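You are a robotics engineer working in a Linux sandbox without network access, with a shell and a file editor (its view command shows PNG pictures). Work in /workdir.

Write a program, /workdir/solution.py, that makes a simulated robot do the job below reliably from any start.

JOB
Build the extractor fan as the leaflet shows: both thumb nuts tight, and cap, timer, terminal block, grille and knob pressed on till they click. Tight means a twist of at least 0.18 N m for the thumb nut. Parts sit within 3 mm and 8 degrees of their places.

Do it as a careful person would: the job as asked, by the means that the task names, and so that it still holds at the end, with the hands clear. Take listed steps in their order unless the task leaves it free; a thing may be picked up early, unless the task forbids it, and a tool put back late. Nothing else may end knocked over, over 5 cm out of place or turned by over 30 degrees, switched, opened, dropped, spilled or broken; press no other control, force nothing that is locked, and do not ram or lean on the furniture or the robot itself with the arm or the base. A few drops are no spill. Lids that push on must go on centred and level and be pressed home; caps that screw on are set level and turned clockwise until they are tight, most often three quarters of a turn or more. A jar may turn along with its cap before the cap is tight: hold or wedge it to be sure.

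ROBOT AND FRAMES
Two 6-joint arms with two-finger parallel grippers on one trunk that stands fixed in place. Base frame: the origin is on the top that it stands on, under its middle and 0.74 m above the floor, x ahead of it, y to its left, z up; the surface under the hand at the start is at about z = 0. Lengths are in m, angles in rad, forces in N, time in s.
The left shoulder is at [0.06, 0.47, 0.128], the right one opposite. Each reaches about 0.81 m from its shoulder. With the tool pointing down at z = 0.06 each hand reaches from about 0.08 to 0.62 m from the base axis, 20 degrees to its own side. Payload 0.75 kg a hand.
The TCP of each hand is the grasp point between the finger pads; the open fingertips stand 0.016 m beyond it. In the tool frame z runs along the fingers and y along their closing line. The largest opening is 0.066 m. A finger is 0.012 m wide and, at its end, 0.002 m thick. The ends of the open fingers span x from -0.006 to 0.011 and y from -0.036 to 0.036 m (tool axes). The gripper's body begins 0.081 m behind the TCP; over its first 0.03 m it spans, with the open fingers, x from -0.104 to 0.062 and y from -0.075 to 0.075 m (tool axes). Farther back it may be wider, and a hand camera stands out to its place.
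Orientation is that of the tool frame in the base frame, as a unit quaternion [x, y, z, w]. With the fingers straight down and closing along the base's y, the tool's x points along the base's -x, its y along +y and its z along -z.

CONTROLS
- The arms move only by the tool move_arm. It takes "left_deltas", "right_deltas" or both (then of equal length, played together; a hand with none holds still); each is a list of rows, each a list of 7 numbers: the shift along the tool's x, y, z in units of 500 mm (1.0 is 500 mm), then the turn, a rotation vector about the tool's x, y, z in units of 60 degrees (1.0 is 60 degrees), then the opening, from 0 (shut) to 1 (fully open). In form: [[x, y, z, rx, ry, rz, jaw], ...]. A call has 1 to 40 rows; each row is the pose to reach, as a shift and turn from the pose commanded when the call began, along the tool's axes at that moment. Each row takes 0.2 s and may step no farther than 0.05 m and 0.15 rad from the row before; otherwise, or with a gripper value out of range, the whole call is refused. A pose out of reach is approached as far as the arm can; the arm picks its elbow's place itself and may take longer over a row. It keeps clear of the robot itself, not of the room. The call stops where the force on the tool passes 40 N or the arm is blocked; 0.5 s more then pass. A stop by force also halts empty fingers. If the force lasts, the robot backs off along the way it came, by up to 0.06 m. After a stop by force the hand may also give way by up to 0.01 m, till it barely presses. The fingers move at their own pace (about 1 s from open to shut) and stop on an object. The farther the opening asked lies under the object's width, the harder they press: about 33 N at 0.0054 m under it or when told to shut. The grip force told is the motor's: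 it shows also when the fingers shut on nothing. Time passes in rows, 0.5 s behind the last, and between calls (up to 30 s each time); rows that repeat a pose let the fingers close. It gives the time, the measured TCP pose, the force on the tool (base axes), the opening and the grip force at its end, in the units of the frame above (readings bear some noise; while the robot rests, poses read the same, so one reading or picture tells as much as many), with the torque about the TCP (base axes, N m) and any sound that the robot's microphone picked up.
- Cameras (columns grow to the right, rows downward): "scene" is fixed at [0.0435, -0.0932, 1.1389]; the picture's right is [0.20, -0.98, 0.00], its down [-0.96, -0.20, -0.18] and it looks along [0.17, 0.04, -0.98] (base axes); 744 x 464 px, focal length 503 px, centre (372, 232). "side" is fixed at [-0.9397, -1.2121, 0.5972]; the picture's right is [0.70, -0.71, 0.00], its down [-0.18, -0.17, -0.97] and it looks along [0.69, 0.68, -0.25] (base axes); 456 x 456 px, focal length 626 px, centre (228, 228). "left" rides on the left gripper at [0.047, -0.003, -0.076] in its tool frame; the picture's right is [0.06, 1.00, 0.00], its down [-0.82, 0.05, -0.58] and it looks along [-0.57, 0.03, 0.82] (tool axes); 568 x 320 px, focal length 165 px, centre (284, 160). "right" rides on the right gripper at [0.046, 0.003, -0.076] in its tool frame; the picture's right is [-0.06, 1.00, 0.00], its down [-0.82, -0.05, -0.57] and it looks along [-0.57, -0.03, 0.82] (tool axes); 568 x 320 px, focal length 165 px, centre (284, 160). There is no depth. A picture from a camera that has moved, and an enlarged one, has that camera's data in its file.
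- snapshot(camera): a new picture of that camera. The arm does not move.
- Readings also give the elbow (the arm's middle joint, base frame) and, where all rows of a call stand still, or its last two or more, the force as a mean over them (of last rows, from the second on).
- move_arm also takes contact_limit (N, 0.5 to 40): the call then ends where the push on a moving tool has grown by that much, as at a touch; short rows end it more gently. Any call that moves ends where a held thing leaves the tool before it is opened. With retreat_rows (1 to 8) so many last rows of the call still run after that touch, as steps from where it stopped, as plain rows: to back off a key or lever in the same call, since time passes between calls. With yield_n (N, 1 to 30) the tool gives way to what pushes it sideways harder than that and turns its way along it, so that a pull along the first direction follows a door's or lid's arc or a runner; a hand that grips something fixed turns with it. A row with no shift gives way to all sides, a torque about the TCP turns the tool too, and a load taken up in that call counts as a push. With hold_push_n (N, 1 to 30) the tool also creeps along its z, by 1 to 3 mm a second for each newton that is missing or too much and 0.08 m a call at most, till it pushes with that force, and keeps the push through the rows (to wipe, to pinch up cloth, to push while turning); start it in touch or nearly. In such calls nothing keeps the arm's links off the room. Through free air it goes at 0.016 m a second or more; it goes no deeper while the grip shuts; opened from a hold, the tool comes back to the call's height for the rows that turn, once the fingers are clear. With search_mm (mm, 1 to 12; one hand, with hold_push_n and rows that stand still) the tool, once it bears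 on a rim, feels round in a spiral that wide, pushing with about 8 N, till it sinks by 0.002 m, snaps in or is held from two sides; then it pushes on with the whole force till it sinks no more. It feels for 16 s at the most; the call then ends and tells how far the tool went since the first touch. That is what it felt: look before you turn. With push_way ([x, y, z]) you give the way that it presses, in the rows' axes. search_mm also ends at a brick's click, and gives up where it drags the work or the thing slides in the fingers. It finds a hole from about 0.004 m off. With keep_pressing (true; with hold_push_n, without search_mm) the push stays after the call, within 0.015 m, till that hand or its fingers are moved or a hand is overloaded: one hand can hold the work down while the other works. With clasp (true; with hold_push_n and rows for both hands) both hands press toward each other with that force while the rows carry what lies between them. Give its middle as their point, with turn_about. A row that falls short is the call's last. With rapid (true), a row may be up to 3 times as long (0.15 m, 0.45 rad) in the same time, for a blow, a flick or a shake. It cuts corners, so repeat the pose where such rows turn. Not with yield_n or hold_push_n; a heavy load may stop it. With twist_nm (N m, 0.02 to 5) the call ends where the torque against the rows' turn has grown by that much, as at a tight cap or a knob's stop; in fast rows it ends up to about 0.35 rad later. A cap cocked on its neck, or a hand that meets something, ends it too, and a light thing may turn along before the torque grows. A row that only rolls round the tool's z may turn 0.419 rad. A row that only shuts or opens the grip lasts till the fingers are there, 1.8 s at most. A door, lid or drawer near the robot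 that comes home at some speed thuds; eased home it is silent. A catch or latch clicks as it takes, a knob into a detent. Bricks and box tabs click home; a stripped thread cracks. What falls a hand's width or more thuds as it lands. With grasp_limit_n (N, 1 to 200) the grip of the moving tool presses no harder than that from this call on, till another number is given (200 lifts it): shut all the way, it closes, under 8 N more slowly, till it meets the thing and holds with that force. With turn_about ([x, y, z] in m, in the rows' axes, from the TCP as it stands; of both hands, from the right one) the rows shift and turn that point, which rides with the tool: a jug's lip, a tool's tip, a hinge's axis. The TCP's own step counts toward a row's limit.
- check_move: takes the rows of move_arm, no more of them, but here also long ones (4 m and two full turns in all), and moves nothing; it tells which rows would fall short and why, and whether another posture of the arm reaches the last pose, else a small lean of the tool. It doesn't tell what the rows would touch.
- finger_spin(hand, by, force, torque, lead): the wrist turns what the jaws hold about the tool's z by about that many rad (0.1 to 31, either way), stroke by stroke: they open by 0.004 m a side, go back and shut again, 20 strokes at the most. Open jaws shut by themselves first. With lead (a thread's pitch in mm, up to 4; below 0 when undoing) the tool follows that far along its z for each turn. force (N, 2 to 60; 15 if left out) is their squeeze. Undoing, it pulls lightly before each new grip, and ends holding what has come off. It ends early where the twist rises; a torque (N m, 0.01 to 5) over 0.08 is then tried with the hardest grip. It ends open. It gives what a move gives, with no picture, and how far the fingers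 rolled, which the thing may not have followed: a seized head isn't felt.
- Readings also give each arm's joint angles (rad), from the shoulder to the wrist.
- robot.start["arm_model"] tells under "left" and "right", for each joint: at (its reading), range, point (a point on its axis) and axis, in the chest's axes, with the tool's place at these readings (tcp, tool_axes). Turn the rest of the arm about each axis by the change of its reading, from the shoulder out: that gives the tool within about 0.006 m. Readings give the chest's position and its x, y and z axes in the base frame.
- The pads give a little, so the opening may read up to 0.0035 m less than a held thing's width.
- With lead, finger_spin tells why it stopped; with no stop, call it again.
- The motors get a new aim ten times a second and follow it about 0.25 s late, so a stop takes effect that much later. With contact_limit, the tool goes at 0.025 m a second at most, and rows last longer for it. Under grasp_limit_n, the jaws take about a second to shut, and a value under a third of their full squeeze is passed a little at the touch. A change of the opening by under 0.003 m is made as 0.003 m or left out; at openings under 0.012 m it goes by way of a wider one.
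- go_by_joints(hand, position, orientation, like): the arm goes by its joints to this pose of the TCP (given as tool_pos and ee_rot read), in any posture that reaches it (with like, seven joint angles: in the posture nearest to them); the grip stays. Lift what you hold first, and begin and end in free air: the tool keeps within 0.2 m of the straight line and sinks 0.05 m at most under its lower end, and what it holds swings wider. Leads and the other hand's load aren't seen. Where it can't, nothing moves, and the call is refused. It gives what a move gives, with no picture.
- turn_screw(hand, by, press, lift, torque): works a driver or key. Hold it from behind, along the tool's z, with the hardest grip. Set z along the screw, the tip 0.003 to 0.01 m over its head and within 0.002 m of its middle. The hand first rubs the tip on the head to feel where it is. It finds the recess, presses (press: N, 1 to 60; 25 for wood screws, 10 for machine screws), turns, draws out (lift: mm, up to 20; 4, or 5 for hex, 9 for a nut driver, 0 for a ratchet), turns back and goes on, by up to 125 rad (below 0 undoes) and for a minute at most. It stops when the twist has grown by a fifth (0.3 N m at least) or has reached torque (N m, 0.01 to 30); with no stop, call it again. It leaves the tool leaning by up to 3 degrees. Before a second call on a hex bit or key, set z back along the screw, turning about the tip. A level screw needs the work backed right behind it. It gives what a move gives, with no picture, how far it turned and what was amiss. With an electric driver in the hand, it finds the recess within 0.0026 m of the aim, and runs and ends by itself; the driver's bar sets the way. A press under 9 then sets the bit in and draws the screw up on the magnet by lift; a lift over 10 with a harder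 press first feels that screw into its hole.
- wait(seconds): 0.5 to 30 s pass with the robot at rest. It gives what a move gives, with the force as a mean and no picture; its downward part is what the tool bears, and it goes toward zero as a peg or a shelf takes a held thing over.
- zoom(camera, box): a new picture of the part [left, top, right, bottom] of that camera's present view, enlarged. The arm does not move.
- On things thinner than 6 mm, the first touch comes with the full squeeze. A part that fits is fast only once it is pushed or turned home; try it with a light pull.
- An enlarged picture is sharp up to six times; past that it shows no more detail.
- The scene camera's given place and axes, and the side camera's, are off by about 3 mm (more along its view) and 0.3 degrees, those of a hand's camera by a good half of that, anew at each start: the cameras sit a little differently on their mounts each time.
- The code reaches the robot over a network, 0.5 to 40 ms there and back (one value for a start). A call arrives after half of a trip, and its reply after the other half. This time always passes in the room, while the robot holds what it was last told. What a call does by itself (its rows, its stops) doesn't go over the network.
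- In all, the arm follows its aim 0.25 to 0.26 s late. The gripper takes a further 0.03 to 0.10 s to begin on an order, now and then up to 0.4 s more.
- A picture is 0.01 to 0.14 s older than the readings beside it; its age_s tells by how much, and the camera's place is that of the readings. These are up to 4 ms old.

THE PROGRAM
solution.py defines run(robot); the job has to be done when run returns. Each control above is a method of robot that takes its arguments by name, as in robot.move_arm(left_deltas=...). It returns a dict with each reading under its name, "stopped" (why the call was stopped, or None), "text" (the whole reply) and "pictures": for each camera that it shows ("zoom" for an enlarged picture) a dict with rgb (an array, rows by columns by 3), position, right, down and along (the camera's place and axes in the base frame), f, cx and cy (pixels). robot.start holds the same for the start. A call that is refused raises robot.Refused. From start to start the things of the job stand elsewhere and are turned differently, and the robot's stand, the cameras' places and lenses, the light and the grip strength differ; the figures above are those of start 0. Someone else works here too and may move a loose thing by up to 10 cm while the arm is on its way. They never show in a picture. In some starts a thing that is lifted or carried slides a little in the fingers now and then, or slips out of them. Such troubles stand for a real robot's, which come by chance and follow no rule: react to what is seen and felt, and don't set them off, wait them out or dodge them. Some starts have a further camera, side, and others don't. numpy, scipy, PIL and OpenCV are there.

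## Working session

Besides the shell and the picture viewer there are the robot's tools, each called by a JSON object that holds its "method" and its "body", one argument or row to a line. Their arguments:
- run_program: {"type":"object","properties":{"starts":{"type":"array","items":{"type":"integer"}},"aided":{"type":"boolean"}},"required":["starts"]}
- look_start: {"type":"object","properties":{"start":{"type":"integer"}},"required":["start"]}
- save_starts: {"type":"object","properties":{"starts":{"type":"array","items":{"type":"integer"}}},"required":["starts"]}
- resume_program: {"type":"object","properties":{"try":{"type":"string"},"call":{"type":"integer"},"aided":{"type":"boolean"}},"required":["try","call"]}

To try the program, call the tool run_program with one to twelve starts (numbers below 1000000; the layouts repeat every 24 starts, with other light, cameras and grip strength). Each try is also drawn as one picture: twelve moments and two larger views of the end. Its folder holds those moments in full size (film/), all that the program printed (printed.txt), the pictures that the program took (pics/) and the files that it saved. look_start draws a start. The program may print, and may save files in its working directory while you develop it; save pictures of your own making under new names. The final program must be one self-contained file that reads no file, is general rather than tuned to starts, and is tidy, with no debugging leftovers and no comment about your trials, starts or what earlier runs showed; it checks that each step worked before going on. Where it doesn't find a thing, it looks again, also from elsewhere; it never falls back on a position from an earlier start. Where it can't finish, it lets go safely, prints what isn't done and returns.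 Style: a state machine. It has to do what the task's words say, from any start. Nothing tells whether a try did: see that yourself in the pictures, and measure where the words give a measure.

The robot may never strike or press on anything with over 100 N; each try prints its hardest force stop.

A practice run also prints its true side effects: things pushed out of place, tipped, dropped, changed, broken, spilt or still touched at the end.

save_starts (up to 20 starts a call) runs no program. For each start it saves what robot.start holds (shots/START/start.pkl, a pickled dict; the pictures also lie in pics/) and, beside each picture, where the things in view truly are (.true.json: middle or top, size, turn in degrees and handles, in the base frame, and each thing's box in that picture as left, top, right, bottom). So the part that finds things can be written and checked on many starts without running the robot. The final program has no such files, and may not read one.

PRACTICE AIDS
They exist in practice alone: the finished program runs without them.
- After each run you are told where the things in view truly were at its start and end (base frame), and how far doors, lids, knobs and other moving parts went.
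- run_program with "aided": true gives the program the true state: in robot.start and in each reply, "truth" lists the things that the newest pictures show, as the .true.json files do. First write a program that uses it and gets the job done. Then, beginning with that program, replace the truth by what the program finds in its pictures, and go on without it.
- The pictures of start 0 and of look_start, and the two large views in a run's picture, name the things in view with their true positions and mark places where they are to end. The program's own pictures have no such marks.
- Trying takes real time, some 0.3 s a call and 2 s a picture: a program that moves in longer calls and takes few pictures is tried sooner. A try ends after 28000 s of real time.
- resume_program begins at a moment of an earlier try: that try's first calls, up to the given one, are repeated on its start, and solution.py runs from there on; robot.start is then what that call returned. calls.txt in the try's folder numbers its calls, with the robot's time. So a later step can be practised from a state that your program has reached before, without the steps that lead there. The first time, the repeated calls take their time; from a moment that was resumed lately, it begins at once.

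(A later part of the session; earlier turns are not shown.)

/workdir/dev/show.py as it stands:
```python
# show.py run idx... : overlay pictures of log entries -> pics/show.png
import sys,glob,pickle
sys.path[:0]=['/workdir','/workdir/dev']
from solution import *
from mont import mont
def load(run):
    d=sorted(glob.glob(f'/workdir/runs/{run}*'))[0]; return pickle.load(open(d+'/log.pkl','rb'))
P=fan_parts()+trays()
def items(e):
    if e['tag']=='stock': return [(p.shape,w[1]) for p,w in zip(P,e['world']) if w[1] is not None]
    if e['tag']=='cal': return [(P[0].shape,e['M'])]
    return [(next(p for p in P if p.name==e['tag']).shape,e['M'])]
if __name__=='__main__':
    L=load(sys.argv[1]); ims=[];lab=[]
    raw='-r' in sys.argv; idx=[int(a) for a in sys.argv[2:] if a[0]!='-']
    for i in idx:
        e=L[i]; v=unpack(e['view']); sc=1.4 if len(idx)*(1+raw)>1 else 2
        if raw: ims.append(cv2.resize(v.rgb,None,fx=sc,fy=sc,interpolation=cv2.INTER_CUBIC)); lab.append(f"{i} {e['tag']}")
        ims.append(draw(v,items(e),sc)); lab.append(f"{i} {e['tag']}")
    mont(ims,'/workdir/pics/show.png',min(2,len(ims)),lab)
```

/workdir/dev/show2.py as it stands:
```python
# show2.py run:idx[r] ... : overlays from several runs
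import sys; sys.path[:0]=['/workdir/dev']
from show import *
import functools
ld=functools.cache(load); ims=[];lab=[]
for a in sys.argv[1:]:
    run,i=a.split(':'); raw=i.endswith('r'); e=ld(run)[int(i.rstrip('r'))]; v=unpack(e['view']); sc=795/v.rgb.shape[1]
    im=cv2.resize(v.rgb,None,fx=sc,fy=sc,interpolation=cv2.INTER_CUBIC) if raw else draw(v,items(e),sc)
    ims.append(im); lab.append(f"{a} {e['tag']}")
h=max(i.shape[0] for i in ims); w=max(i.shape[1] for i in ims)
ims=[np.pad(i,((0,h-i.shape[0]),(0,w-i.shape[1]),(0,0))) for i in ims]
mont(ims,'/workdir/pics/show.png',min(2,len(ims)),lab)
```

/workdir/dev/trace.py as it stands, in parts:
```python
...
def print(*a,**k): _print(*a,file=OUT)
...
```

View /workdir/pics/show.png

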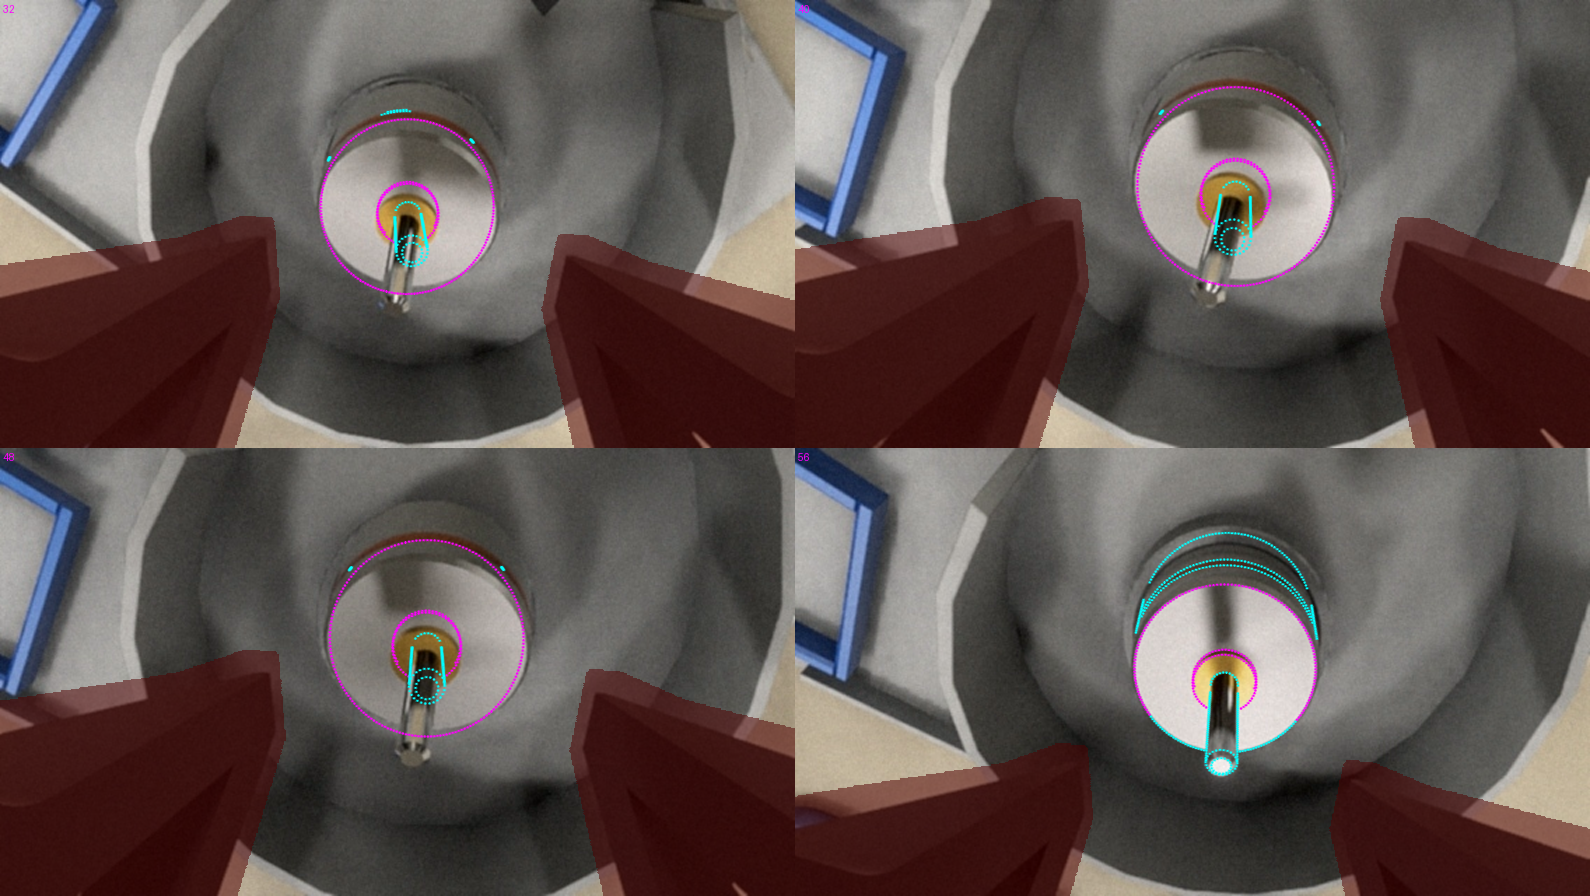

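```bash
cd /workdir; (python dev/t37.py /tmp/c37.pkl 037 > /dev/null 2>&1 &) ; python dev/t37.py /tmp/c39.pkl 039 036 >/dev/null 2>&1; sleep 5; ls -la /tmp/c3?.pkl; cat > dev/t54.py <<'P'
import pickle,numpy as np
O={}
for f in('/tmp/c37.pkl','/tmp/c39.pkl'): O.update(pickle.load(open(f,'rb')))
print(len(O))
for k,C in O.items():
    s0,n0,m0,z0=C[0]
    val=lambda c,w:(c[0]-.4)*min((c[1]+1)/(n0+1),1)-w*abs(np.radians(c[2][4]))-5*abs(c[3])
    b=max(C[1:],key=lambda c:val(c,.3))
    if abs(b[2][4])>3 and val(b,.3)>s0-.4+.02:
        print(k,'steady %.2f'%s0,m0[:3].round(1),'alt %.2f share %.2f'%(b[0],(b[1]+1)/(n0+1)),b[2].round(1),'gain .8: %.2f .4: %.2f'%(val(b,.8)-(s0-.35),val(b,.4)-(s0-.35)))
P
python dev/t54.py
```

```text
-rw-r--r-- 1 agent agent 340768 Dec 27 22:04 /tmp/c37.pkl
-rw-r--r-- 1 agent agent 658494 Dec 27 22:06 /tmp/c39.pkl
1855
('037_start48', 176, 'filter pad') steady 0.55 [ 1.4 -0.5  0.4] alt 0.80 share 0.75 [ -1.    0.5   7.1  -0.1 -13.1  -1. ] gain .8: -0.11 .4: -0.02
('037_start48', 177, 'filter pad') steady 0.57 [-0.7  1.5  2.1] alt 0.84 share 0.75 [ -3.    0.5   7.4  -0.1 -11.   -0.8] gain .8: -0.09 .4: -0.01
('037_start48', 178, 'filter pad') steady 0.54 [-1.6 -1.   2.1] alt 0.87 share 0.88 [ -3.7  -0.9   6.7  -0.  -10.3  -0.7] gain .8: 0.04 .4: 0.11
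('037_start48', 182, 'filter pad') steady 0.40 [-0.9  0.4  2. ] alt 0.56 share 0.87 [ 1.7  3.   0.5 -0.1 -7.8 -1.1] gain .8: -0.03 .4: 0.03
('037_start49', 179, 'filter pad') steady 0.53 [-1.9  1.3  2.3] alt 0.86 share 0.75 [ -4.5  -0.1  10.   -0.1 -19.8  -1. ] gain .8: -0.16 .4: -0.02
('037_start49', 182, 'filter pad') steady 0.49 [ 0.1 -1.3  1.9] alt 0.87 share 0.78 [ -2.7   0.3   9.8   0.  -18.    0.3] gain .8: -0.08 .4: 0.05
('037_start49', 183, 'filter pad') steady 0.48 [ 0.4  0.1 -2.6] alt 0.60 share 0.95 [ 2.5  2.4  4.4  0.  -4.7 -0.2] gain .8: -0.03 .4: 0.01
('037_start49', 193, 'knob') steady 0.53 [0.5 0.1 0.2] alt 0.65 share 1.01 [-0.   0.   0.4 -0.   6.   0.1] gain .8: -0.02 .4: 0.02
('037_start49', 196, 'knob') steady 0.56 [ 0.3 -0.2  0. ] alt 0.68 share 1.02 [-0.3 -0.2  0.3 -0.   6.2  0. ] gain .8: -0.02 .4: 0.02
('037_start49', 198, 'knob') steady 0.56 [-0.6 -0.1  0. ] alt 0.68 share 1.01 [-1.2 -0.2  0.3 -0.1  6.   0.1] gain .8: -0.02 .4: 0.02
('037_start50', 185, 'filter pad') steady 0.50 [-0.6 -0.7  0.6] alt 0.89 share 0.75 [ -3.9   1.4  10.   -0.1 -19.7  -1. ] gain .8: -0.11 .4: 0.03
('037_start50', 190, 'filter pad') steady 0.46 [-0.1 -0.9  0.2] alt 0.89 share 0.77 [ -3.5   1.7  10.2  -0.2 -21.7  -2.8] gain .8: -0.09 .4: 0.06
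('037_start50', 191, 'filter pad') steady 0.39 [-0.3 -0.3  1. ] alt 0.57 share 0.89 [ 2.5  3.2 -0.8 -0.1 -6.4 -0.9] gain .8: 0.02 .4: 0.06
('037_start52', 204, 'filter pad') steady 0.46 [-2.3 -0.1  3.4] alt 0.66 share 0.86 [-1.2  2.5  2.4  0.1 -4.  -0.7] gain .8: 0.04 .4: 0.07
('037_start52', 207, 'filter pad') steady 0.65 [ 0.1 -0.7  0.6] alt 0.78 share 1.01 [  0.3  -0.8   3.2  -0.  -11.7   0.5] gain .8: -0.09 .4: -0.01
('037_start52', 214, 'knob') steady 0.51 [-0.3  0.2 -0.1] alt 0.63 share 1.01 [-1.1  0.2  0.2 -0.   7.3  0. ] gain .8: -0.04 .4: 0.02
('037_start52', 217, 'knob') steady 0.52 [-0.1 -0.3  0.5] alt 0.63 share 1.03 [-0.9 -0.3  0.9  0.   6.9 -0. ] gain .8: -0.04 .4: 0.01
('037_start53', 177, 'filter pad') steady 0.42 [-1.6 -0.1  3.3] alt 0.80 share 0.73 [ -5.9   0.2  13.3  -0.1 -20.7  -0.9] gain .8: -0.13 .4: 0.02
('037_start53', 178, 'filter pad') steady 0.42 [-1.2 -1.2  2.6] alt 0.79 share 0.72 [ -5.7  -0.4  12.9   0.  -20.7  -0.1] gain .8: -0.14 .4: 0.01
('037_start53', 181, 'filter pad') steady 0.40 [ 0.9 -0.1  0.8] alt 0.90 share 0.77 [ -2.4  -0.    9.5   0.2 -21.1   2. ] gain .8: -0.01 .4: 0.14
('037_start53', 182, 'filter pad') steady 0.41 [-0.6  0.9  2.4] alt 0.70 share 0.76 [ -5.5   0.3  11.2  -0.  -15.   -0.3] gain .8: -0.10 .4: 0.00
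('037_start53', 192, 'knob') steady 0.59 [0.  0.3 0.5] alt 0.66 share 1.01 [-0.4  0.3  0.6  0.   5.6 -0. ] gain .8: -0.05 .4: -0.02
('037_start53', 195, 'knob') steady 0.57 [-0.6  0.   0.1] alt 0.66 share 1.00 [-1.  -0.   0.2 -0.   6.   0.1] gain .8: -0.05 .4: -0.00
('037_start54', 176, 'filter pad') steady 0.51 [ 0.2 -1.5  2.8] alt 0.83 share 0.75 [ -2.1  -0.3  10.7  -0.  -20.8  -0.4] gain .8: -0.18 .4: -0.03
('037_start54', 178, 'filter pad') steady 0.46 [-1.3 -0.4  2.6] alt 0.55 share 0.87 [-0.8 -2.4  2.2 -0.  -3.6  0. ] gain .8: -0.04 .4: -0.02
('037_start54', 182, 'filter pad') steady 0.46 [-1.1  0.2  2.4] alt 0.63 share 0.75 [  1.8  -3.9   0.6   0.1 -10.7   0.6] gain .8: -0.08 .4: -0.01
('037_start54', 200, 'knob') steady 0.59 [-0.1 -0.1 -0.5] alt 0.65 share 1.02 [-0.8 -0.1 -0.4 -0.   7.   0.1] gain .8: -0.08 .4: -0.04
('037_start54', 203, 'knob') steady 0.56 [0.1 0.  0.3] alt 0.65 share 1.00 [-0.5  0.1  0.4  0.   7.3 -0.1] gain .8: -0.06 .4: -0.01
('037_start55', 34, 'motor') steady 0.51 [-1.2 -0.9  0.5] alt 0.64 share 1.17 [ 1.6 -0.7  0.7 -0.2 16.   0.8] gain .8: -0.15 .4: -0.04
('037_start55', 42, 'motor') steady 0.46 [-1.  -0.7  1.5] alt 0.62 share 1.17 [ 1.  -0.7  0.2 -0.4 20.1  1.5] gain .8: -0.17 .4: -0.03
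('037_start55', 43, 'motor') steady 0.45 [ 0.2 -0.3 -0.3] alt 0.61 share 1.19 [ 0.9 -0.2  0.4 -0.3 19.3  0.8] gain .8: -0.17 .4: -0.03
('037_start55', 46, 'motor') steady 0.45 [-0.3  0.1  0.2] alt 0.66 share 1.19 [ 0.9  0.1 -0.5 -0.5 19.6  1.7] gain .8: -0.11 .4: 0.02
('037_start55', 50, 'motor') steady 0.45 [-1.7 -0.3  1.8] alt 0.74 share 1.05 [ 0.5 -0.2 -0.1 -0.9 18.2  3.2] gain .8: -0.02 .4: 0.11
('037_start55', 51, 'motor') steady 0.41 [-0.4 -0.5  0.8] alt 0.71 share 1.06 [ 1.1 -0.1 -1.4 -0.7 18.   3. ] gain .8: -0.01 .4: 0.11
('037_start55', 54, 'motor') steady 0.42 [-0.5  0.5  0.6] alt 0.76 share 1.03 [ 1.7  0.6 -2.9 -0.7 18.3  3.2] gain .8: 0.01 .4: 0.14
('037_start55', 204, 'filter pad') steady 0.46 [-1.1 -1.4  4.7] alt 0.66 share 0.85 [ -3.4  -0.6   9.5   0.  -12.1   0.4] gain .8: -0.10 .4: -0.02
('037_start55', 205, 'filter pad') steady 0.49 [-1.5 -0.1  3.2] alt 0.87 share 0.73 [ -5.1  -0.2  11.3  -0.  -17.5  -0.1] gain .8: -0.10 .4: 0.03
('037_start55', 206, 'filter pad') steady 0.49 [-1.2 -0.8  2.5] alt 0.82 share 0.85 [ -3.9  -0.9   8.8   0.  -11.7   0.3] gain .8: 0.01 .4: 0.09
('037_start55', 209, 'filter pad') steady 0.48 [-3.6  0.7  2.4] alt 0.90 share 0.73 [ -7.5   0.6  11.3  -0.1 -19.6  -2.3] gain .8: -0.09 .4: 0.05
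('037_start55', 210, 'filter pad') steady 0.43 [-0.5 -0.2  1.4] alt 0.62 share 0.73 [  0.6   1.5   4.7  -0.  -14.1  -0.2] gain .8: -0.14 .4: -0.04
('037_start55', 220, 'knob') steady 0.48 [-0.2 -0.3  2.8] alt 0.58 share 1.01 [-1.3 -0.2  3.2  0.   7.1 -0.1] gain .8: -0.06 .4: -0.01
('037_start55', 223, 'knob') steady 0.49 [0.  0.2 1.1] alt 0.61 share 1.01 [-1.5  0.3  1.6  0.1  7.4 -0.1] gain .8: -0.04 .4: 0.01
('037_start57', 185, 'filter pad') steady 0.44 [ 0.7 -0.5  2.2] alt 0.87 share 0.76 [ -2.6  -0.2  11.2   0.1 -20.7   0.8] gain .8: -0.07 .4: 0.07
('037_start57', 196, 'knob') steady 0.57 [-0.1  0.3  0.4] alt 0.65 share 1.23 [-0.3  0.1 -0.6  0.5 -8.2 -1.2] gain .8: -0.09 .4: -0.03
('037_start57', 199, 'knob') steady 0.56 [-0.1  0.2  0.3] alt 0.64 share 1.21 [-0.2 -0.  -0.9 -0.  -8.4  0.2] gain .8: -0.09 .4: -0.03
('037_start58', 174, 'filter pad') steady 0.48 [-1.1  1.4  2.8] alt 0.83 share 0.74 [ -3.9  -0.3  10.6  -0.1 -18.   -2.4] gain .8: -0.12 .4: 0.01
('037_start58', 175, 'filter pad') steady 0.45 [-1.4 -0.6  2.6] alt 0.89 share 0.74 [ -4.1  -0.6  10.7  -0.5 -20.4  -2.9] gain .8: -0.08 .4: 0.06
('037_start58', 189, 'knob') steady 0.60 [-0.1 -0.4 -0.4] alt 0.66 share 1.01 [-1.  -0.5 -0.2 -0.   7.5  0. ] gain .8: -0.09 .4: -0.04
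('037_start58', 192, 'knob') steady 0.57 [-0.   0.2  0.4] alt 0.67 share 1.02 [-0.8  0.2  0.6  0.   6.8 -0.1] gain .8: -0.05 .4: -0.00
('037_start59', 215, 'filter pad') steady 0.47 [-0.  -0.2  1.4] alt 0.81 share 0.76 [ -2.8  -2.   10.9  -0.2 -21.1  -2.4] gain .8: -0.16 .4: -0.01
('037_start59', 216, 'filter pad') steady 0.47 [-0.5  1.4  1.3] alt 0.78 share 0.75 [ -4.7  -1.1  12.3  -0.2 -19.8  -2.4] gain .8: -0.17 .4: -0.03
('037_start59', 217, 'filter pad') steady 0.44 [ 0.  -1.4  0.5] alt 0.79 share 0.74 [ -3.9  -0.2  12.1  -0.3 -21.8  -2.3] gain .8: -0.16 .4: -0.01
('037_start59', 220, 'filter pad') steady 0.54 [-0.1 -0.2  0.8] alt 0.89 share 0.74 [ -3.4  -1.6   9.3   0.1 -16.2   2.1] gain .8: -0.10 .4: 0.01
('037_start59', 221, 'filter pad') steady 0.46 [-0.4  0.5  1.8] alt 0.63 share 0.75 [  1.1  -3.4   1.9  -0.3 -11.5  -2.6] gain .8: -0.11 .4: -0.03
('037_start59', 231, 'knob') steady 0.55 [-0.   0.   0.2] alt 0.63 share 1.01 [-0.8  0.   0.2 -0.   9.4  0. ] gain .8: -0.10 .4: -0.03
('037_start60', 84, 'timer') steady 0.70 [ 1.1  0.9 -3.8] alt 0.92 share 1.03 [-0.3 -0.   4.9  0.1 15.  -0.1] gain .8: -0.04 .4: 0.07
('037_start60', 183, 'filter pad') steady 0.42 [-1.2 -0.6  2.4] alt 0.53 share 0.89 [-0.6 -2.7  2.3 -0.1 -3.8 -0.1] gain .8: -0.02 .4: 0.01
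('037_start60', 186, 'filter pad') steady 0.46 [-0.9 -0.2  1.7] alt 0.94 share 0.78 [ -3.1  -0.2   8.9   0.1 -19.6   1. ] gain .8: -0.01 .4: 0.13
('037_start60', 187, 'filter pad') steady 0.37 [-1.2 -1.9  1.6] alt 0.55 share 0.75 [  0.8  -3.3   0.8  -0.2 -14.   -1.7] gain .8: -0.10 .4: -0.01
('037_start60', 197, 'knob') steady 0.61 [-0.1 -0.3  0.5] alt 0.69 share 1.25 [-0.1 -0.3  0.   0.2 -3.8 -0.3] gain .8: -0.02 .4: 0.00
('037_start60', 200, 'knob') steady 0.58 [-0.3  0.5  0.1] alt 0.67 share 1.24 [-0.3  0.4 -0.5  0.3 -4.1 -0.5] gain .8: -0.02 .4: 0.01
('037_start60', 202, 'knob') steady 0.63 [ 0.  -0.1 -0. ] alt 0.69 share 1.24 [ 0.1 -0.1 -0.9  1.1 -4.  -2. ] gain .8: -0.05 .4: -0.02
('037_start61', 58, 'terminal block') steady 0.90 [-1.9  0.5  1.9] alt 0.97 share 0.98 [-1.8  0.7  0.3  0.4  5.   0.3] gain .8: -0.07 .4: -0.03
('036_start24', 85, 'capacitor') steady 0.69 [0.1 0.1 1.3] alt 0.82 share 1.05 [ 0.5 -0.1  1.   0.1  3.7 -0.2] gain .8: 0.02 .4: 0.05
('036_start24', 188, 'filter pad') steady 0.48 [-2.1 -0.7  2.4] alt 0.75 share 0.74 [ -5.7   1.   11.7  -0.1 -17.9  -0.7] gain .8: -0.18 .4: -0.05
('036_start24', 189, 'filter pad') steady 0.46 [-1.2  2.1  2.7] alt 0.80 share 0.72 [ -5.3  -0.2  14.   -0.1 -20.6  -0.7] gain .8: -0.17 .4: -0.03
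('036_start24', 190, 'filter pad') steady 0.41 [-1.3 -1.1  2.4] alt 0.78 share 0.73 [ -5.   -0.3  13.1  -0.  -21.3  -0.4] gain .8: -0.14 .4: 0.01
('036_start24', 194, 'filter pad') steady 0.39 [-0.9 -1.   2.1] alt 0.61 share 0.74 [ 0.9 -3.8  0.9  0.  -8.5  1.1] gain .8: -0.01 .4: 0.05
('036_start28', 182, 'filter pad') steady 0.54 [ 0.  -1.2  0.6] alt 0.87 share 0.75 [ -3.1   0.5   9.2  -0.1 -15.   -2.3] gain .8: -0.09 .4: 0.02
('036_start28', 201, 'knob') steady 0.60 [-0.4 -0.1  0.3] alt 0.67 share 1.00 [-0.9 -0.1  0.4  0.   7.6 -0.1] gain .8: -0.09 .4: -0.03
('036_start29', 175, 'filter pad') steady 0.48 [-0.3 -2.1  2. ] alt 0.74 share 0.73 [ -3.5  -0.5  10.9  -0.  -18.6  -0.7] gain .8: -0.19 .4: -0.06
('036_start29', 180, 'filter pad') steady 0.37 [-1.1  0.2  1.4] alt 0.47 share 0.91 [-0.3  2.4  0.6  0.1 -3.3 -0. ] gain .8: -0.01 .4: 0.02
('036_start29', 191, 'knob') steady 0.52 [-0.1 -0.3  0.4] alt 0.59 share 1.01 [-0.8 -0.2  0.3  0.   9.6 -0.1] gain .8: -0.11 .4: -0.04
('036_start29', 194, 'knob') steady 0.53 [0.1 0.4 0.2] alt 0.61 share 1.01 [-0.6  0.4  0.1  0.   9.2 -0. ] gain .8: -0.10 .4: -0.04
('036_start29', 196, 'knob') steady 0.51 [ 0.1 -0.6 -0.1] alt 0.61 share 1.02 [-0.6 -0.5 -0.2  0.   9.5 -0.1] gain .8: -0.08 .4: -0.02
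('036_start31', 183, 'filter pad') steady 0.46 [-1.1  1.   0.8] alt 0.83 share 0.76 [ -3.6  -0.5   8.3  -0.2 -16.7  -1.2] gain .8: -0.06 .4: 0.06
('036_start31', 184, 'filter pad') steady 0.36 [-0.6 -1.2  1.4] alt 0.50 share 0.89 [ 0.1 -2.7  1.  -0.1 -3.7 -0.3] gain .8: 0.02 .4: 0.04
('036_start31', 185, 'filter pad') steady 0.38 [-1.3 -0.6  2. ] alt 0.49 share 0.85 [-0.7 -2.8  2.2 -0.  -4.4 -0.1] gain .8: -0.03 .4: 0.00
('036_start31', 188, 'filter pad') steady 0.49 [-2.3 -0.4  4.2] alt 0.87 share 0.74 [ -5.8   1.3  12.5   0.4 -16.8   3.3] gain .8: -0.09 .4: 0.03
('036_start31', 189, 'filter pad') steady 0.40 [ 1.1 -1.5  0.1] alt 0.63 share 0.74 [  1.6  -4.2   1.2  -0.1 -12.1  -1. ] gain .8: -0.05 .4: 0.04
('036_start31', 196, 'filter pad') steady 0.41 [ 0.9 -0.6  1.6] alt 0.82 share 0.89 [ 3.8 -0.7  4.3  0.  -5.8  0.5] gain .8: 0.21 .4: 0.25
('036_start31', 197, 'filter pad') steady 0.66 [-1.1  0.6  1.8] alt 0.83 share 0.86 [ -0.9   0.1   5.    0.  -12.5  -0.8] gain .8: -0.14 .4: -0.05
('036_start31', 200, 'filter pad') steady 0.77 [0.6 0.1 0.7] alt 0.87 share 1.01 [ 0.2  0.4  2.9 -0.3 -6.1  4.2] gain .8: -0.05 .4: -0.00
('036_start31', 207, 'knob') steady 0.49 [-0.4  0.1 -0.2] alt 0.60 share 1.00 [-1.1  0.2 -0.1  0.   6.7 -0.1] gain .8: -0.03 .4: 0.01
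('036_start31', 210, 'knob') steady 0.51 [-0.1 -0.3 -0.2] alt 0.59 share 1.01 [-0.7 -0.3 -0.1  0.   6.7 -0. ] gain .8: -0.06 .4: -0.01
('036_start35', 192, 'filter pad') steady 0.41 [-0.8 -1.2  2. ] alt 0.78 share 0.74 [ -6.3  -1.   12.8  -0.  -20.8   0. ] gain .8: -0.13 .4: 0.02
('036_start35', 196, 'filter pad') steady 0.47 [-0.4 -2.   1.8] alt 0.62 share 0.76 [  1.5  -3.7   0.1  -0.1 -11.2  -0.6] gain .8: -0.11 .4: -0.04
('036_start35', 206, 'knob') steady 0.52 [-0.2  0.2 -0.1] alt 0.61 share 1.02 [-1.   0.2  0.3  0.   7.2 -0.1] gain .8: -0.06 .4: -0.01
('036_start35', 209, 'knob') steady 0.51 [-0.2 -0.1  0. ] alt 0.63 share 1.00 [-0.9 -0.1  0.2  0.1  7.3 -0.1] gain .8: -0.03 .4: 0.02
('036_start37', 34, 'motor') steady 0.71 [ 1.  -0.2 -1.5] alt 0.82 share 0.94 [ 0.2 -0.2 -0.3 -0.1 -3.6 -0.1] gain .8: -0.01 .4: 0.01
('036_start37', 44, 'motor') steady 0.65 [-0.5  0.3 -0.4] alt 0.86 share 0.78 [-2.4  0.4  1.7 -0.1 -7.7 -0.2] gain .8: -0.06 .4: -0.01
('036_start37', 45, 'motor') steady 0.61 [-3.1 -0.2  4. ] alt 0.92 share 0.77 [-1.8 -0.1  2.3 -0.  -8.2 -0.1] gain .8: 0.01 .4: 0.07
('036_start37', 211, 'filter pad') steady 0.50 [-1.1  1.5  1.9] alt 0.83 share 0.75 [ -4.   -0.2  10.4  -0.2 -19.   -1.6] gain .8: -0.15 .4: -0.01
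('036_start37', 215, 'filter pad') steady 0.51 [ 0.9 -0.1  1.5] alt 0.96 share 0.78 [ -1.5  -0.    8.3   0.  -14.5   0.6] gain .8: 0.04 .4: 0.14
('036_start38', 177, 'filter pad') steady 0.44 [-0.6 -1.1  0.1] alt 0.71 share 0.75 [ -3.8   0.7   9.2  -0.1 -20.2  -0.7] gain .8: -0.18 .4: -0.04
('036_start38', 178, 'filter pad') steady 0.35 [-1.8 -0.   3. ] alt 0.45 share 0.85 [-0.7 -3.3  1.5 -0.1 -4.5 -0.2] gain .8: -0.03 .4: 0.00
('036_start38', 179, 'filter pad') steady 0.39 [-1.1 -0.4  2.3] alt 0.67 share 0.75 [ -6.2  -0.8  12.5  -0.1 -18.7  -1.3] gain .8: -0.15 .4: -0.02
('036_start38', 182, 'filter pad') steady 0.48 [ 0.7 -0.4  2.4] alt 0.89 share 0.76 [ -1.7   0.7   9.    0.1 -16.7   2.1] gain .8: -0.03 .4: 0.09
('036_start38', 183, 'filter pad') steady 0.42 [-0.2 -0.8  0.1] alt 0.61 share 0.75 [  0.3  -3.3   0.8  -0.1 -14.2  -0.8] gain .8: -0.11 .4: -0.01
('036_start39', 172, 'filter pad') steady 0.49 [ 0.3 -1.7  0.5] alt 0.74 share 0.86 [ -2.1   0.1   6.8  -0.1 -10.5  -0.4] gain .8: -0.03 .4: 0.04
('036_start39', 173, 'filter pad') steady 0.40 [-1.7 -0.7  2.3] alt 0.74 share 0.74 [ -6.9  -0.2  13.   -0.2 -19.4  -1.8] gain .8: -0.14 .4: -0.00
('036_start39', 180, 'filter pad') steady 0.60 [-1.   0.7  3.9] alt 0.76 share 0.85 [-1.7  0.4  6.6 -0.1 -5.8 -1.2] gain .8: -0.05 .4: -0.01
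('036_start39', 191, 'knob') steady 0.62 [-0.6  0.   0.4] alt 0.69 share 0.99 [-1.2  0.   0.6  0.   6.1 -0. ] gain .8: -0.07 .4: -0.03
('036_start39', 194, 'knob') steady 0.63 [0.2 0.2 0. ] alt 0.71 share 1.00 [-0.6  0.2  0.2  0.   6.1 -0.1] gain .8: -0.06 .4: -0.02
('036_start51', 196, 'filter pad') steady 0.49 [ 0.2 -0.8  2.2] alt 0.90 share 0.80 [ -1.3  -0.8   8.5   0.2 -19.    1.9] gain .8: -0.05 .4: 0.08
('036_start51', 207, 'knob') steady 0.47 [0.3 0.3 0.2] alt 0.57 share 1.02 [-0.8  0.3  0.5  0.   9.9 -0. ] gain .8: -0.09 .4: -0.02
('036_start51', 210, 'knob') steady 0.48 [-0.3 -0.6 -0.5] alt 0.61 share 1.02 [-1.5 -0.5 -0.  -0.   9.5  0. ] gain .8: -0.05 .4: 0.01
('036_start56', 175, 'filter pad') steady 0.41 [-1.2  0.1  2.6] alt 0.53 share 0.90 [-0.8 -2.3  2.7 -0.1 -3.3 -0.2] gain .8: -0.00 .4: 0.02
('036_start56', 176, 'filter pad') steady 0.43 [-1.2  0.9  1.5] alt 0.51 share 0.88 [-0.5 -2.8  1.6 -0.1 -3.7 -0.1] gain .8: -0.04 .4: -0.02
('036_start56', 180, 'filter pad') steady 0.38 [-0.9 -0.9  2.7] alt 0.65 share 0.79 [  2.6  -4.5  -1.1   0.1 -13.9   0.5] gain .8: -0.04 .4: 0.06
('036_start56', 189, 'knob') steady 0.51 [-0.2  0.1  0.4] alt 0.62 share 1.02 [-0.9  0.   0.5 -0.  13.3  0.1] gain .8: -0.13 .4: -0.03
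('036_start56', 190, 'knob') steady 0.54 [ 0.1  0.1 -0. ] alt 0.59 share 1.01 [-0.4  0.1 -0.   0.1  6.4 -0.1] gain .8: -0.08 .4: -0.04
('036_start56', 193, 'knob') steady 0.54 [-0.2  0.4 -0.1] alt 0.65 share 1.00 [-0.8  0.4  0.2  0.   6.7 -0.1] gain .8: -0.04 .4: 0.00
('039_start62', 178, 'filter pad') steady 0.61 [-2.5 -2.   2.7] alt 0.85 share 0.86 [-3.2 -1.8  5.6  0.  -6.8  0.7] gain .8: 0.01 .4: 0.06
('039_start62', 182, 'filter pad') steady 0.56 [ 0.5 -0.1  0.5] alt 0.71 share 0.88 [ 1.1 -1.4  2.3 -0.  -7.4 -0.4] gain .8: -0.05 .4: 0.00
('039_start63', 183, 'filter pad') steady 0.46 [-1.4 -1.2  1.4] alt 0.59 share 0.84 [-2.4  0.   4.8  0.1 -5.4  0.9] gain .8: -0.05 .4: -0.01
('039_start63', 184, 'filter pad') steady 0.41 [-1.5 -0.6  3.5] alt 0.75 share 0.73 [ -5.8   0.1  13.5   0.1 -20.6   0.8] gain .8: -0.15 .4: -0.00
('039_start63', 185, 'filter pad') steady 0.44 [-1.3 -1.5  1.9] alt 0.82 share 0.74 [ -5.3  -0.5  12.2   0.1 -19.3   0.6] gain .8: -0.11 .4: 0.03
('039_start63', 188, 'filter pad') steady 0.46 [-0.7 -1.1  2.2] alt 0.80 share 0.76 [ -2.8   0.2   9.9   0.6 -17.2   3.6] gain .8: -0.09 .4: 0.03
('039_start63', 189, 'filter pad') steady 0.43 [ 0.3 -2.1  1.2] alt 0.63 share 0.75 [  2.4  -3.8   1.   -0.1 -12.7  -0.6] gain .8: -0.08 .4: 0.00
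('039_start63', 199, 'knob') steady 0.55 [-0.1 -0.   0.8] alt 0.64 share 1.00 [-0.5  0.1  1.1  0.2  5.9 -0.3] gain .8: -0.05 .4: -0.00
('039_start63', 202, 'knob') steady 0.57 [-0.4  0.  -0.1] alt 0.68 share 0.99 [-0.9  0.2  0.1  0.2  6.2 -0.3] gain .8: -0.03 .4: 0.02
('039_start64', 177, 'thumb nut') steady 0.44 [-0.2  0.4  0.6] alt 0.60 share 1.03 [ -0.8   0.5   1.7  -0.3 -18.3  -0.1] gain .8: -0.16 .4: -0.03
('039_start65', 184, 'filter pad') steady 0.41 [-3.1 -1.5  4.4] alt 0.55 share 0.89 [-3.4 -2.   4.5  0.  -4.2  0.2] gain .8: -0.01 .4: 0.01
('039_start65', 186, 'filter pad') steady 0.41 [-1.6 -0.6  2.5] alt 0.54 share 0.90 [-0.4 -3.2  1.6 -0.1 -4.1 -0.6] gain .8: 0.00 .4: 0.03
('039_start65', 190, 'filter pad') steady 0.43 [-0.5 -1.6  1.3] alt 0.71 share 0.85 [ -2.4   0.1   8.   -0.  -17.9  -0.1] gain .8: -0.11 .4: 0.02
('039_start65', 193, 'filter pad') steady 0.55 [-0.2 -0.8  0.9] alt 0.75 share 0.86 [  1.7  -0.5   2.7  -0.1 -15.6  -1.6] gain .8: -0.14 .4: -0.03
('039_start65', 200, 'knob') steady 0.51 [ 0.2 -0.3 -0.1] alt 0.63 share 1.00 [-0.8 -0.3  0.2  0.   7.5 -0.1] gain .8: -0.04 .4: 0.01
('039_start65', 203, 'knob') steady 0.51 [0.2 0.3 0.4] alt 0.64 share 1.01 [-0.9  0.3  0.9  0.   7.2 -0. ] gain .8: -0.03 .4: 0.02
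('039_start66', 179, 'filter pad') steady 0.42 [-1.2 -0.2  2.8] alt 0.78 share 0.72 [ -5.5  -0.   12.6  -0.  -22.1  -0.3] gain .8: -0.16 .4: -0.01
('039_start66', 180, 'filter pad') steady 0.43 [-1.6 -0.   2.6] alt 0.84 share 0.72 [ -6.3   0.1  13.3  -0.1 -22.7  -0.8] gain .8: -0.14 .4: 0.02
('039_start66', 183, 'filter pad') steady 0.49 [-2.6 -0.3  2.1] alt 0.79 share 0.76 [ -4.2   0.4   8.2   0.8 -14.6   4.9] gain .8: -0.09 .4: 0.01
('039_start66', 184, 'filter pad') steady 0.47 [-0.3 -1.3  0.7] alt 0.63 share 0.75 [ 2.1 -3.6 -1.4  0.2 -7.7  1.5] gain .8: -0.06 .4: -0.01
('039_start66', 194, 'knob') steady 0.62 [-0.   0.3 -0. ] alt 0.69 share 1.02 [-0.7  0.3  0.3  0.1  6.2 -0.1] gain .8: -0.07 .4: -0.02
('039_start67', 193, 'filter pad') steady 0.45 [ 0.2 -0.9  2. ] alt 0.83 share 0.76 [ -2.9   1.3  10.5   0.1 -18.6   1.4] gain .8: -0.09 .4: 0.04
('039_start67', 194, 'filter pad') steady 0.46 [-1.3  0.1  2. ] alt 0.78 share 0.74 [ -5.5   0.7  12.    0.1 -21.    0.4] gain .8: -0.17 .4: -0.03
('039_start67', 204, 'knob') steady 0.59 [-0.1  0.2 -0. ] alt 0.66 share 1.02 [-1.2  0.3  0.4  0.2  5.9 -0.3] gain .8: -0.06 .4: -0.02
('039_start67', 207, 'knob') steady 0.60 [ 0.  -0.3  0.4] alt 0.67 share 1.03 [-1.  -0.1  0.8  0.1  6.1 -0.3] gain .8: -0.07 .4: -0.03
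('039_start72', 186, 'filter pad') steady 0.22 [ 0.7 -0.5 -4.6] alt 0.92 share 0.79 [ -8.3   0.4  11.2   0.3 -19.6   1.4] gain .8: 0.21 .4: 0.35
('039_start72', 190, 'filter pad') steady 0.46 [0.7 0.9 0.3] alt 0.62 share 0.86 [ 1.4 -2.3  2.3 -0.  -8.3 -0.2] gain .8: -0.05 .4: 0.01
('039_start73', 180, 'filter pad') steady 0.49 [-2.2 -0.9  2.6] alt 0.83 share 0.73 [ -4.5  -1.2   9.2  -0.1 -14.6  -1. ] gain .8: -0.07 .4: 0.04
('039_start73', 185, 'filter pad') steady 0.54 [-1.4  0.4  2.7] alt 0.82 share 0.85 [-2.9  0.2  6.4  0.  -7.1  0.2] gain .8: 0.04 .4: 0.09
('039_start73', 186, 'filter pad') steady 0.49 [-0.8 -2.   3.8] alt 0.62 share 0.86 [ 1.5  1.6  2.4  0.  -3.1 -0.3] gain .8: -0.01 .4: 0.01
('039_start73', 196, 'knob') steady 0.55 [-0.3 -0.2  0.2] alt 0.61 share 1.02 [-0.8 -0.2  0.4  0.   5.8 -0.1] gain .8: -0.07 .4: -0.03
('039_start73', 199, 'knob') steady 0.55 [ 0.  -0.  -0.1] alt 0.66 share 1.02 [-0.5  0.   0.1  0.1  6.2 -0.2] gain .8: -0.03 .4: 0.01
('039_start74', 185, 'filter pad') steady 0.43 [-1.  -2.   2.5] alt 0.51 share 0.85 [-0.  -3.1  2.  -0.1 -3.9  0.4] gain .8: -0.05 .4: -0.03
('039_start74', 189, 'filter pad') steady 0.57 [-1.4 -0.2  2.5] alt 0.93 share 0.75 [ -4.4  -0.4   8.8   0.1 -14.3   0.7] gain .8: -0.06 .4: 0.03
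('039_start75', 57, 'terminal block') steady 0.76 [-0.8 -1.2  1. ] alt 0.95 share 0.91 [-1.1 -1.   2.2  0.3 14.6 -0.4] gain .8: -0.12 .4: -0.02
('039_start75', 175, 'filter pad') steady 0.43 [-1.8 -2.3  2.9] alt 0.72 share 0.74 [ -3.9  -1.7   9.2  -0.1 -19.6  -1.3] gain .8: -0.16 .4: -0.02
('039_start75', 180, 'filter pad') steady 0.55 [-2.9 -0.3  2. ] alt 0.62 share 0.94 [-3.1  0.1  3.   0.  -3.2  0.9] gain .8: -0.05 .4: -0.03
('039_start75', 181, 'filter pad') steady 0.47 [-1.3 -1.3  1.7] alt 0.65 share 0.73 [ 2.  -4.   0.2 -0.3 -9.9 -1.9] gain .8: -0.07 .4: -0.01
('039_start75', 191, 'knob') steady 0.52 [-0.4 -0.   0.1] alt 0.60 share 1.01 [-1.2 -0.1  0.2  0.   7.5 -0. ] gain .8: -0.07 .4: -0.02
('039_start75', 194, 'knob') steady 0.57 [0.1 0.1 0.2] alt 0.64 share 1.02 [-0.8  0.1  0.2 -0.   9.5  0.1] gain .8: -0.11 .4: -0.05
('039_start76', 106, 'timer') steady 0.84 [ 0.4 -0.2 -0.1] alt 0.91 share 1.01 [ 0.4 -0.2 -1.4  0.4 -5.4  0. ] gain .8: -0.06 .4: -0.03
('039_start76', 198, 'filter pad') steady 0.48 [-1.1 -0.9  2.3] alt 0.81 share 0.76 [ -4.5   1.2  12.3  -0.2 -20.9  -1.5] gain .8: -0.17 .4: -0.02
('039_start76', 200, 'filter pad') steady 0.48 [-1.6  1.6  2.3] alt 0.76 share 0.74 [ -4.8  -0.5  12.3  -0.2 -17.9  -1.9] gain .8: -0.17 .4: -0.05
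('039_start76', 203, 'filter pad') steady 0.50 [-2.9  1.   0.7] alt 0.67 share 0.86 [-4.2 -0.5  4.8 -0.  -6.  -0.3] gain .8: -0.02 .4: 0.02
('039_start76', 204, 'filter pad') steady 0.42 [-0.7  0.2  2.5] alt 0.57 share 0.74 [ 1.4  2.5  2.2  0.  -9.3  0.1] gain .8: -0.08 .4: -0.01
('039_start76', 214, 'knob') steady 0.58 [-0.1 -0.1  0.3] alt 0.67 share 1.01 [-0.7 -0.2  0.7  0.   5.6 -0.1] gain .8: -0.04 .4: -0.00
('039_start76', 217, 'knob') steady 0.58 [-0.  -0.2 -0. ] alt 0.68 share 1.02 [-0.7 -0.3  0.3  0.   6.1 -0.1] gain .8: -0.04 .4: 0.00
('039_start85', 45, 'motor') steady 0.72 [-1.3  0.4  2.3] alt 0.83 share 0.92 [-2.6  0.4  3.1 -0.  -4.6 -0. ] gain .8: -0.05 .4: -0.02
('039_start85', 220, 'filter pad') steady 0.41 [-0.7 -0.9  1.4] alt 0.80 share 0.76 [ -5.7  -0.2  12.5  -0.1 -20.   -1. ] gain .8: -0.09 .4: 0.04
('039_start85', 223, 'filter pad') steady 0.44 [-1.8  0.7  2.4] alt 0.93 share 0.75 [ -5.5   0.4  11.5   0.3 -20.4   2.4] gain .8: -0.03 .4: 0.12
('039_start85', 224, 'filter pad') steady 0.37 [-1.2  0.1  1.6] alt 0.56 share 0.73 [ 1.5 -3.1 -0.2  0.  -8.8  0.1] gain .8: -0.03 .4: 0.03
('039_start85', 234, 'knob') steady 0.45 [-0.3  0.   0.6] alt 0.57 share 1.01 [-1.   0.   0.9 -0.   6.1  0. ] gain .8: -0.02 .4: 0.03
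('039_start85', 237, 'knob') steady 0.49 [ 0.  -0.1 -0.3] alt 0.61 share 1.01 [-0.6 -0.1 -0.1  0.   5.7 -0. ] gain .8: -0.01 .4: 0.03
```

```bash
cd /workdir; grep -n -B8 -A14 "load 84 " runs/037_start60/trace.txt | cut -c1-140; grep -n -B6 -A10 "load 57 " runs/039_start75/trace.txt | cut -c1-140;  python dev/show2.py 037_start60:84 037_start60:84r 039_start75:57 039_start75:57r 037_start55:26 037_start55:27
```

```text
159-    rec 81 timer 1 [('0.91', 'c0.90', [-1.0, -0.0, -0.0]), ('0.70', 'c0.88', [-0.0, -0.0, 1.0]), ('0.60', 'c0.94', [0.0, 1.0, 0.0])] [-0
160-[251] find_top timer t=408
161-    see 82 timer 0.90 [ 0.6 -0.2 -0.5 -0.1 -0.1 -0.2]
162-[253] plan timer t=412
163-[253] pick timer t=412
164-    see 83 timer 0.70 [-0.4  0.   1.4  0.  -0.  -0.1]
165-    settle 0.5 0.6 [-0.5  0.4  0.1 -0.4  0.2 -0. ]
166-    grip 0.0387 33.0
167:    load 84 timer 0.94 (0.71) [ 1.1  1.  -3.8  0.1  0.  -0.1]
168-[261] relay timer t=430
169-    load 85 timer 0.82 (0.96) [-2.6 -1.   5.7  0.2 -0.1  0.1]
170-    load 86 timer 0.98 (0.98) [ 0.1 -0.2 -0.4  0.  -0.1 -0. ]
171-    settle 0.3 0.4 [-0.1 -0.4  0.2 -0.2 -0.1 -0.2]
172-    push 2.3 1.5 [ 0.7 -0.2 -1.6 -0.   0.2  0.3]  [-6.3, 2.0, 8.8]
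173-[273] inspect timer t=448
174-    rec 87 timer 1 [('0.91', 'c0.85', [0.0, -0.0, 1.0]), ('0.80', 'c0.85', [0.0, 1.0, 0.0]), ('0.59', 'c0.87', [-1.0, -0.0, 0.0])] [0.6 
175-    rec 88 timer 2 [('0.92', 'c0.98', [0.0, -0.0, 1.0]), ('0.64', 'c0.97', [0.0, 1.0, 0.0]), ('0.54', 'c0.98', [-1.0, -0.0, 0.0])] [0.6 
176-[278] find_top timer t=461
177-    see 89 timer 0.92 [ 0.2  0.2 -0.4  0.1 -0.   0. ]
178-[279] plan timer t=461
179-[279] pick timer t=461
180-    see 90 timer 0.89 [-0.  -0.1  0.4 -0.   0.   0.1]
181-    settle 0.8 0.5 [ 0.3  0.4  1.   0.  -0.1  0.4]
95-    see 55 terminal block 0.83 [ 0.   0.3 -0.7 -0.1  0.   0. ]
96-[156] plan terminal block t=260
97-[156] pick terminal block t=260
98-    see 56 terminal block 0.71 [ 0.3 -0.3 -0.3 -0.   0.1 -0.1]
99-    settle 0.5 0.4 [ 0.   0.4  0.8  0.  -0.1  0.2]
100-    grip 0.0227 33.2
101:    load 57 terminal block 0.94 (0.95) [-0.8 -1.2  1.   0.3 -0.  -0.4]
102-[164] relay terminal block t=276
103-    load 58 terminal block 0.94 (0.94) [-0.4  0.4 -1.5  0.1 -0.  -0.1]
104-    load 59 terminal block 0.82 (0.95) [-0.2  0.1  1.2  0.1 -0.1  0.1]
105-    settle 0.7 0.9 [-0.1  0.9  0.6  0.2  0.   0.3]
106-    push 2.6 1.5 [ 0.3 -0.5 -2.6 -0.3 -0.1 -0. ]  [-0.6, 2.1, 3.1]
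107-[176] inspect terminal block t=292
108-    rec 60 terminal block 1 [('0.86', 'c0.67', [0.0, 0.0, 1.0]), ('0.64', 'c0.68', [-1.0, 0.0, 0.0]), ('0.46', 'c0.44', [-0.0, 1.0, -0.0
109-[179] find_top terminal block t=301
110-    see 61 terminal block 0.86 [-0.1 -0.   0.5 -0.   0.   0.1]
111-[180] plan terminal block t=301
```

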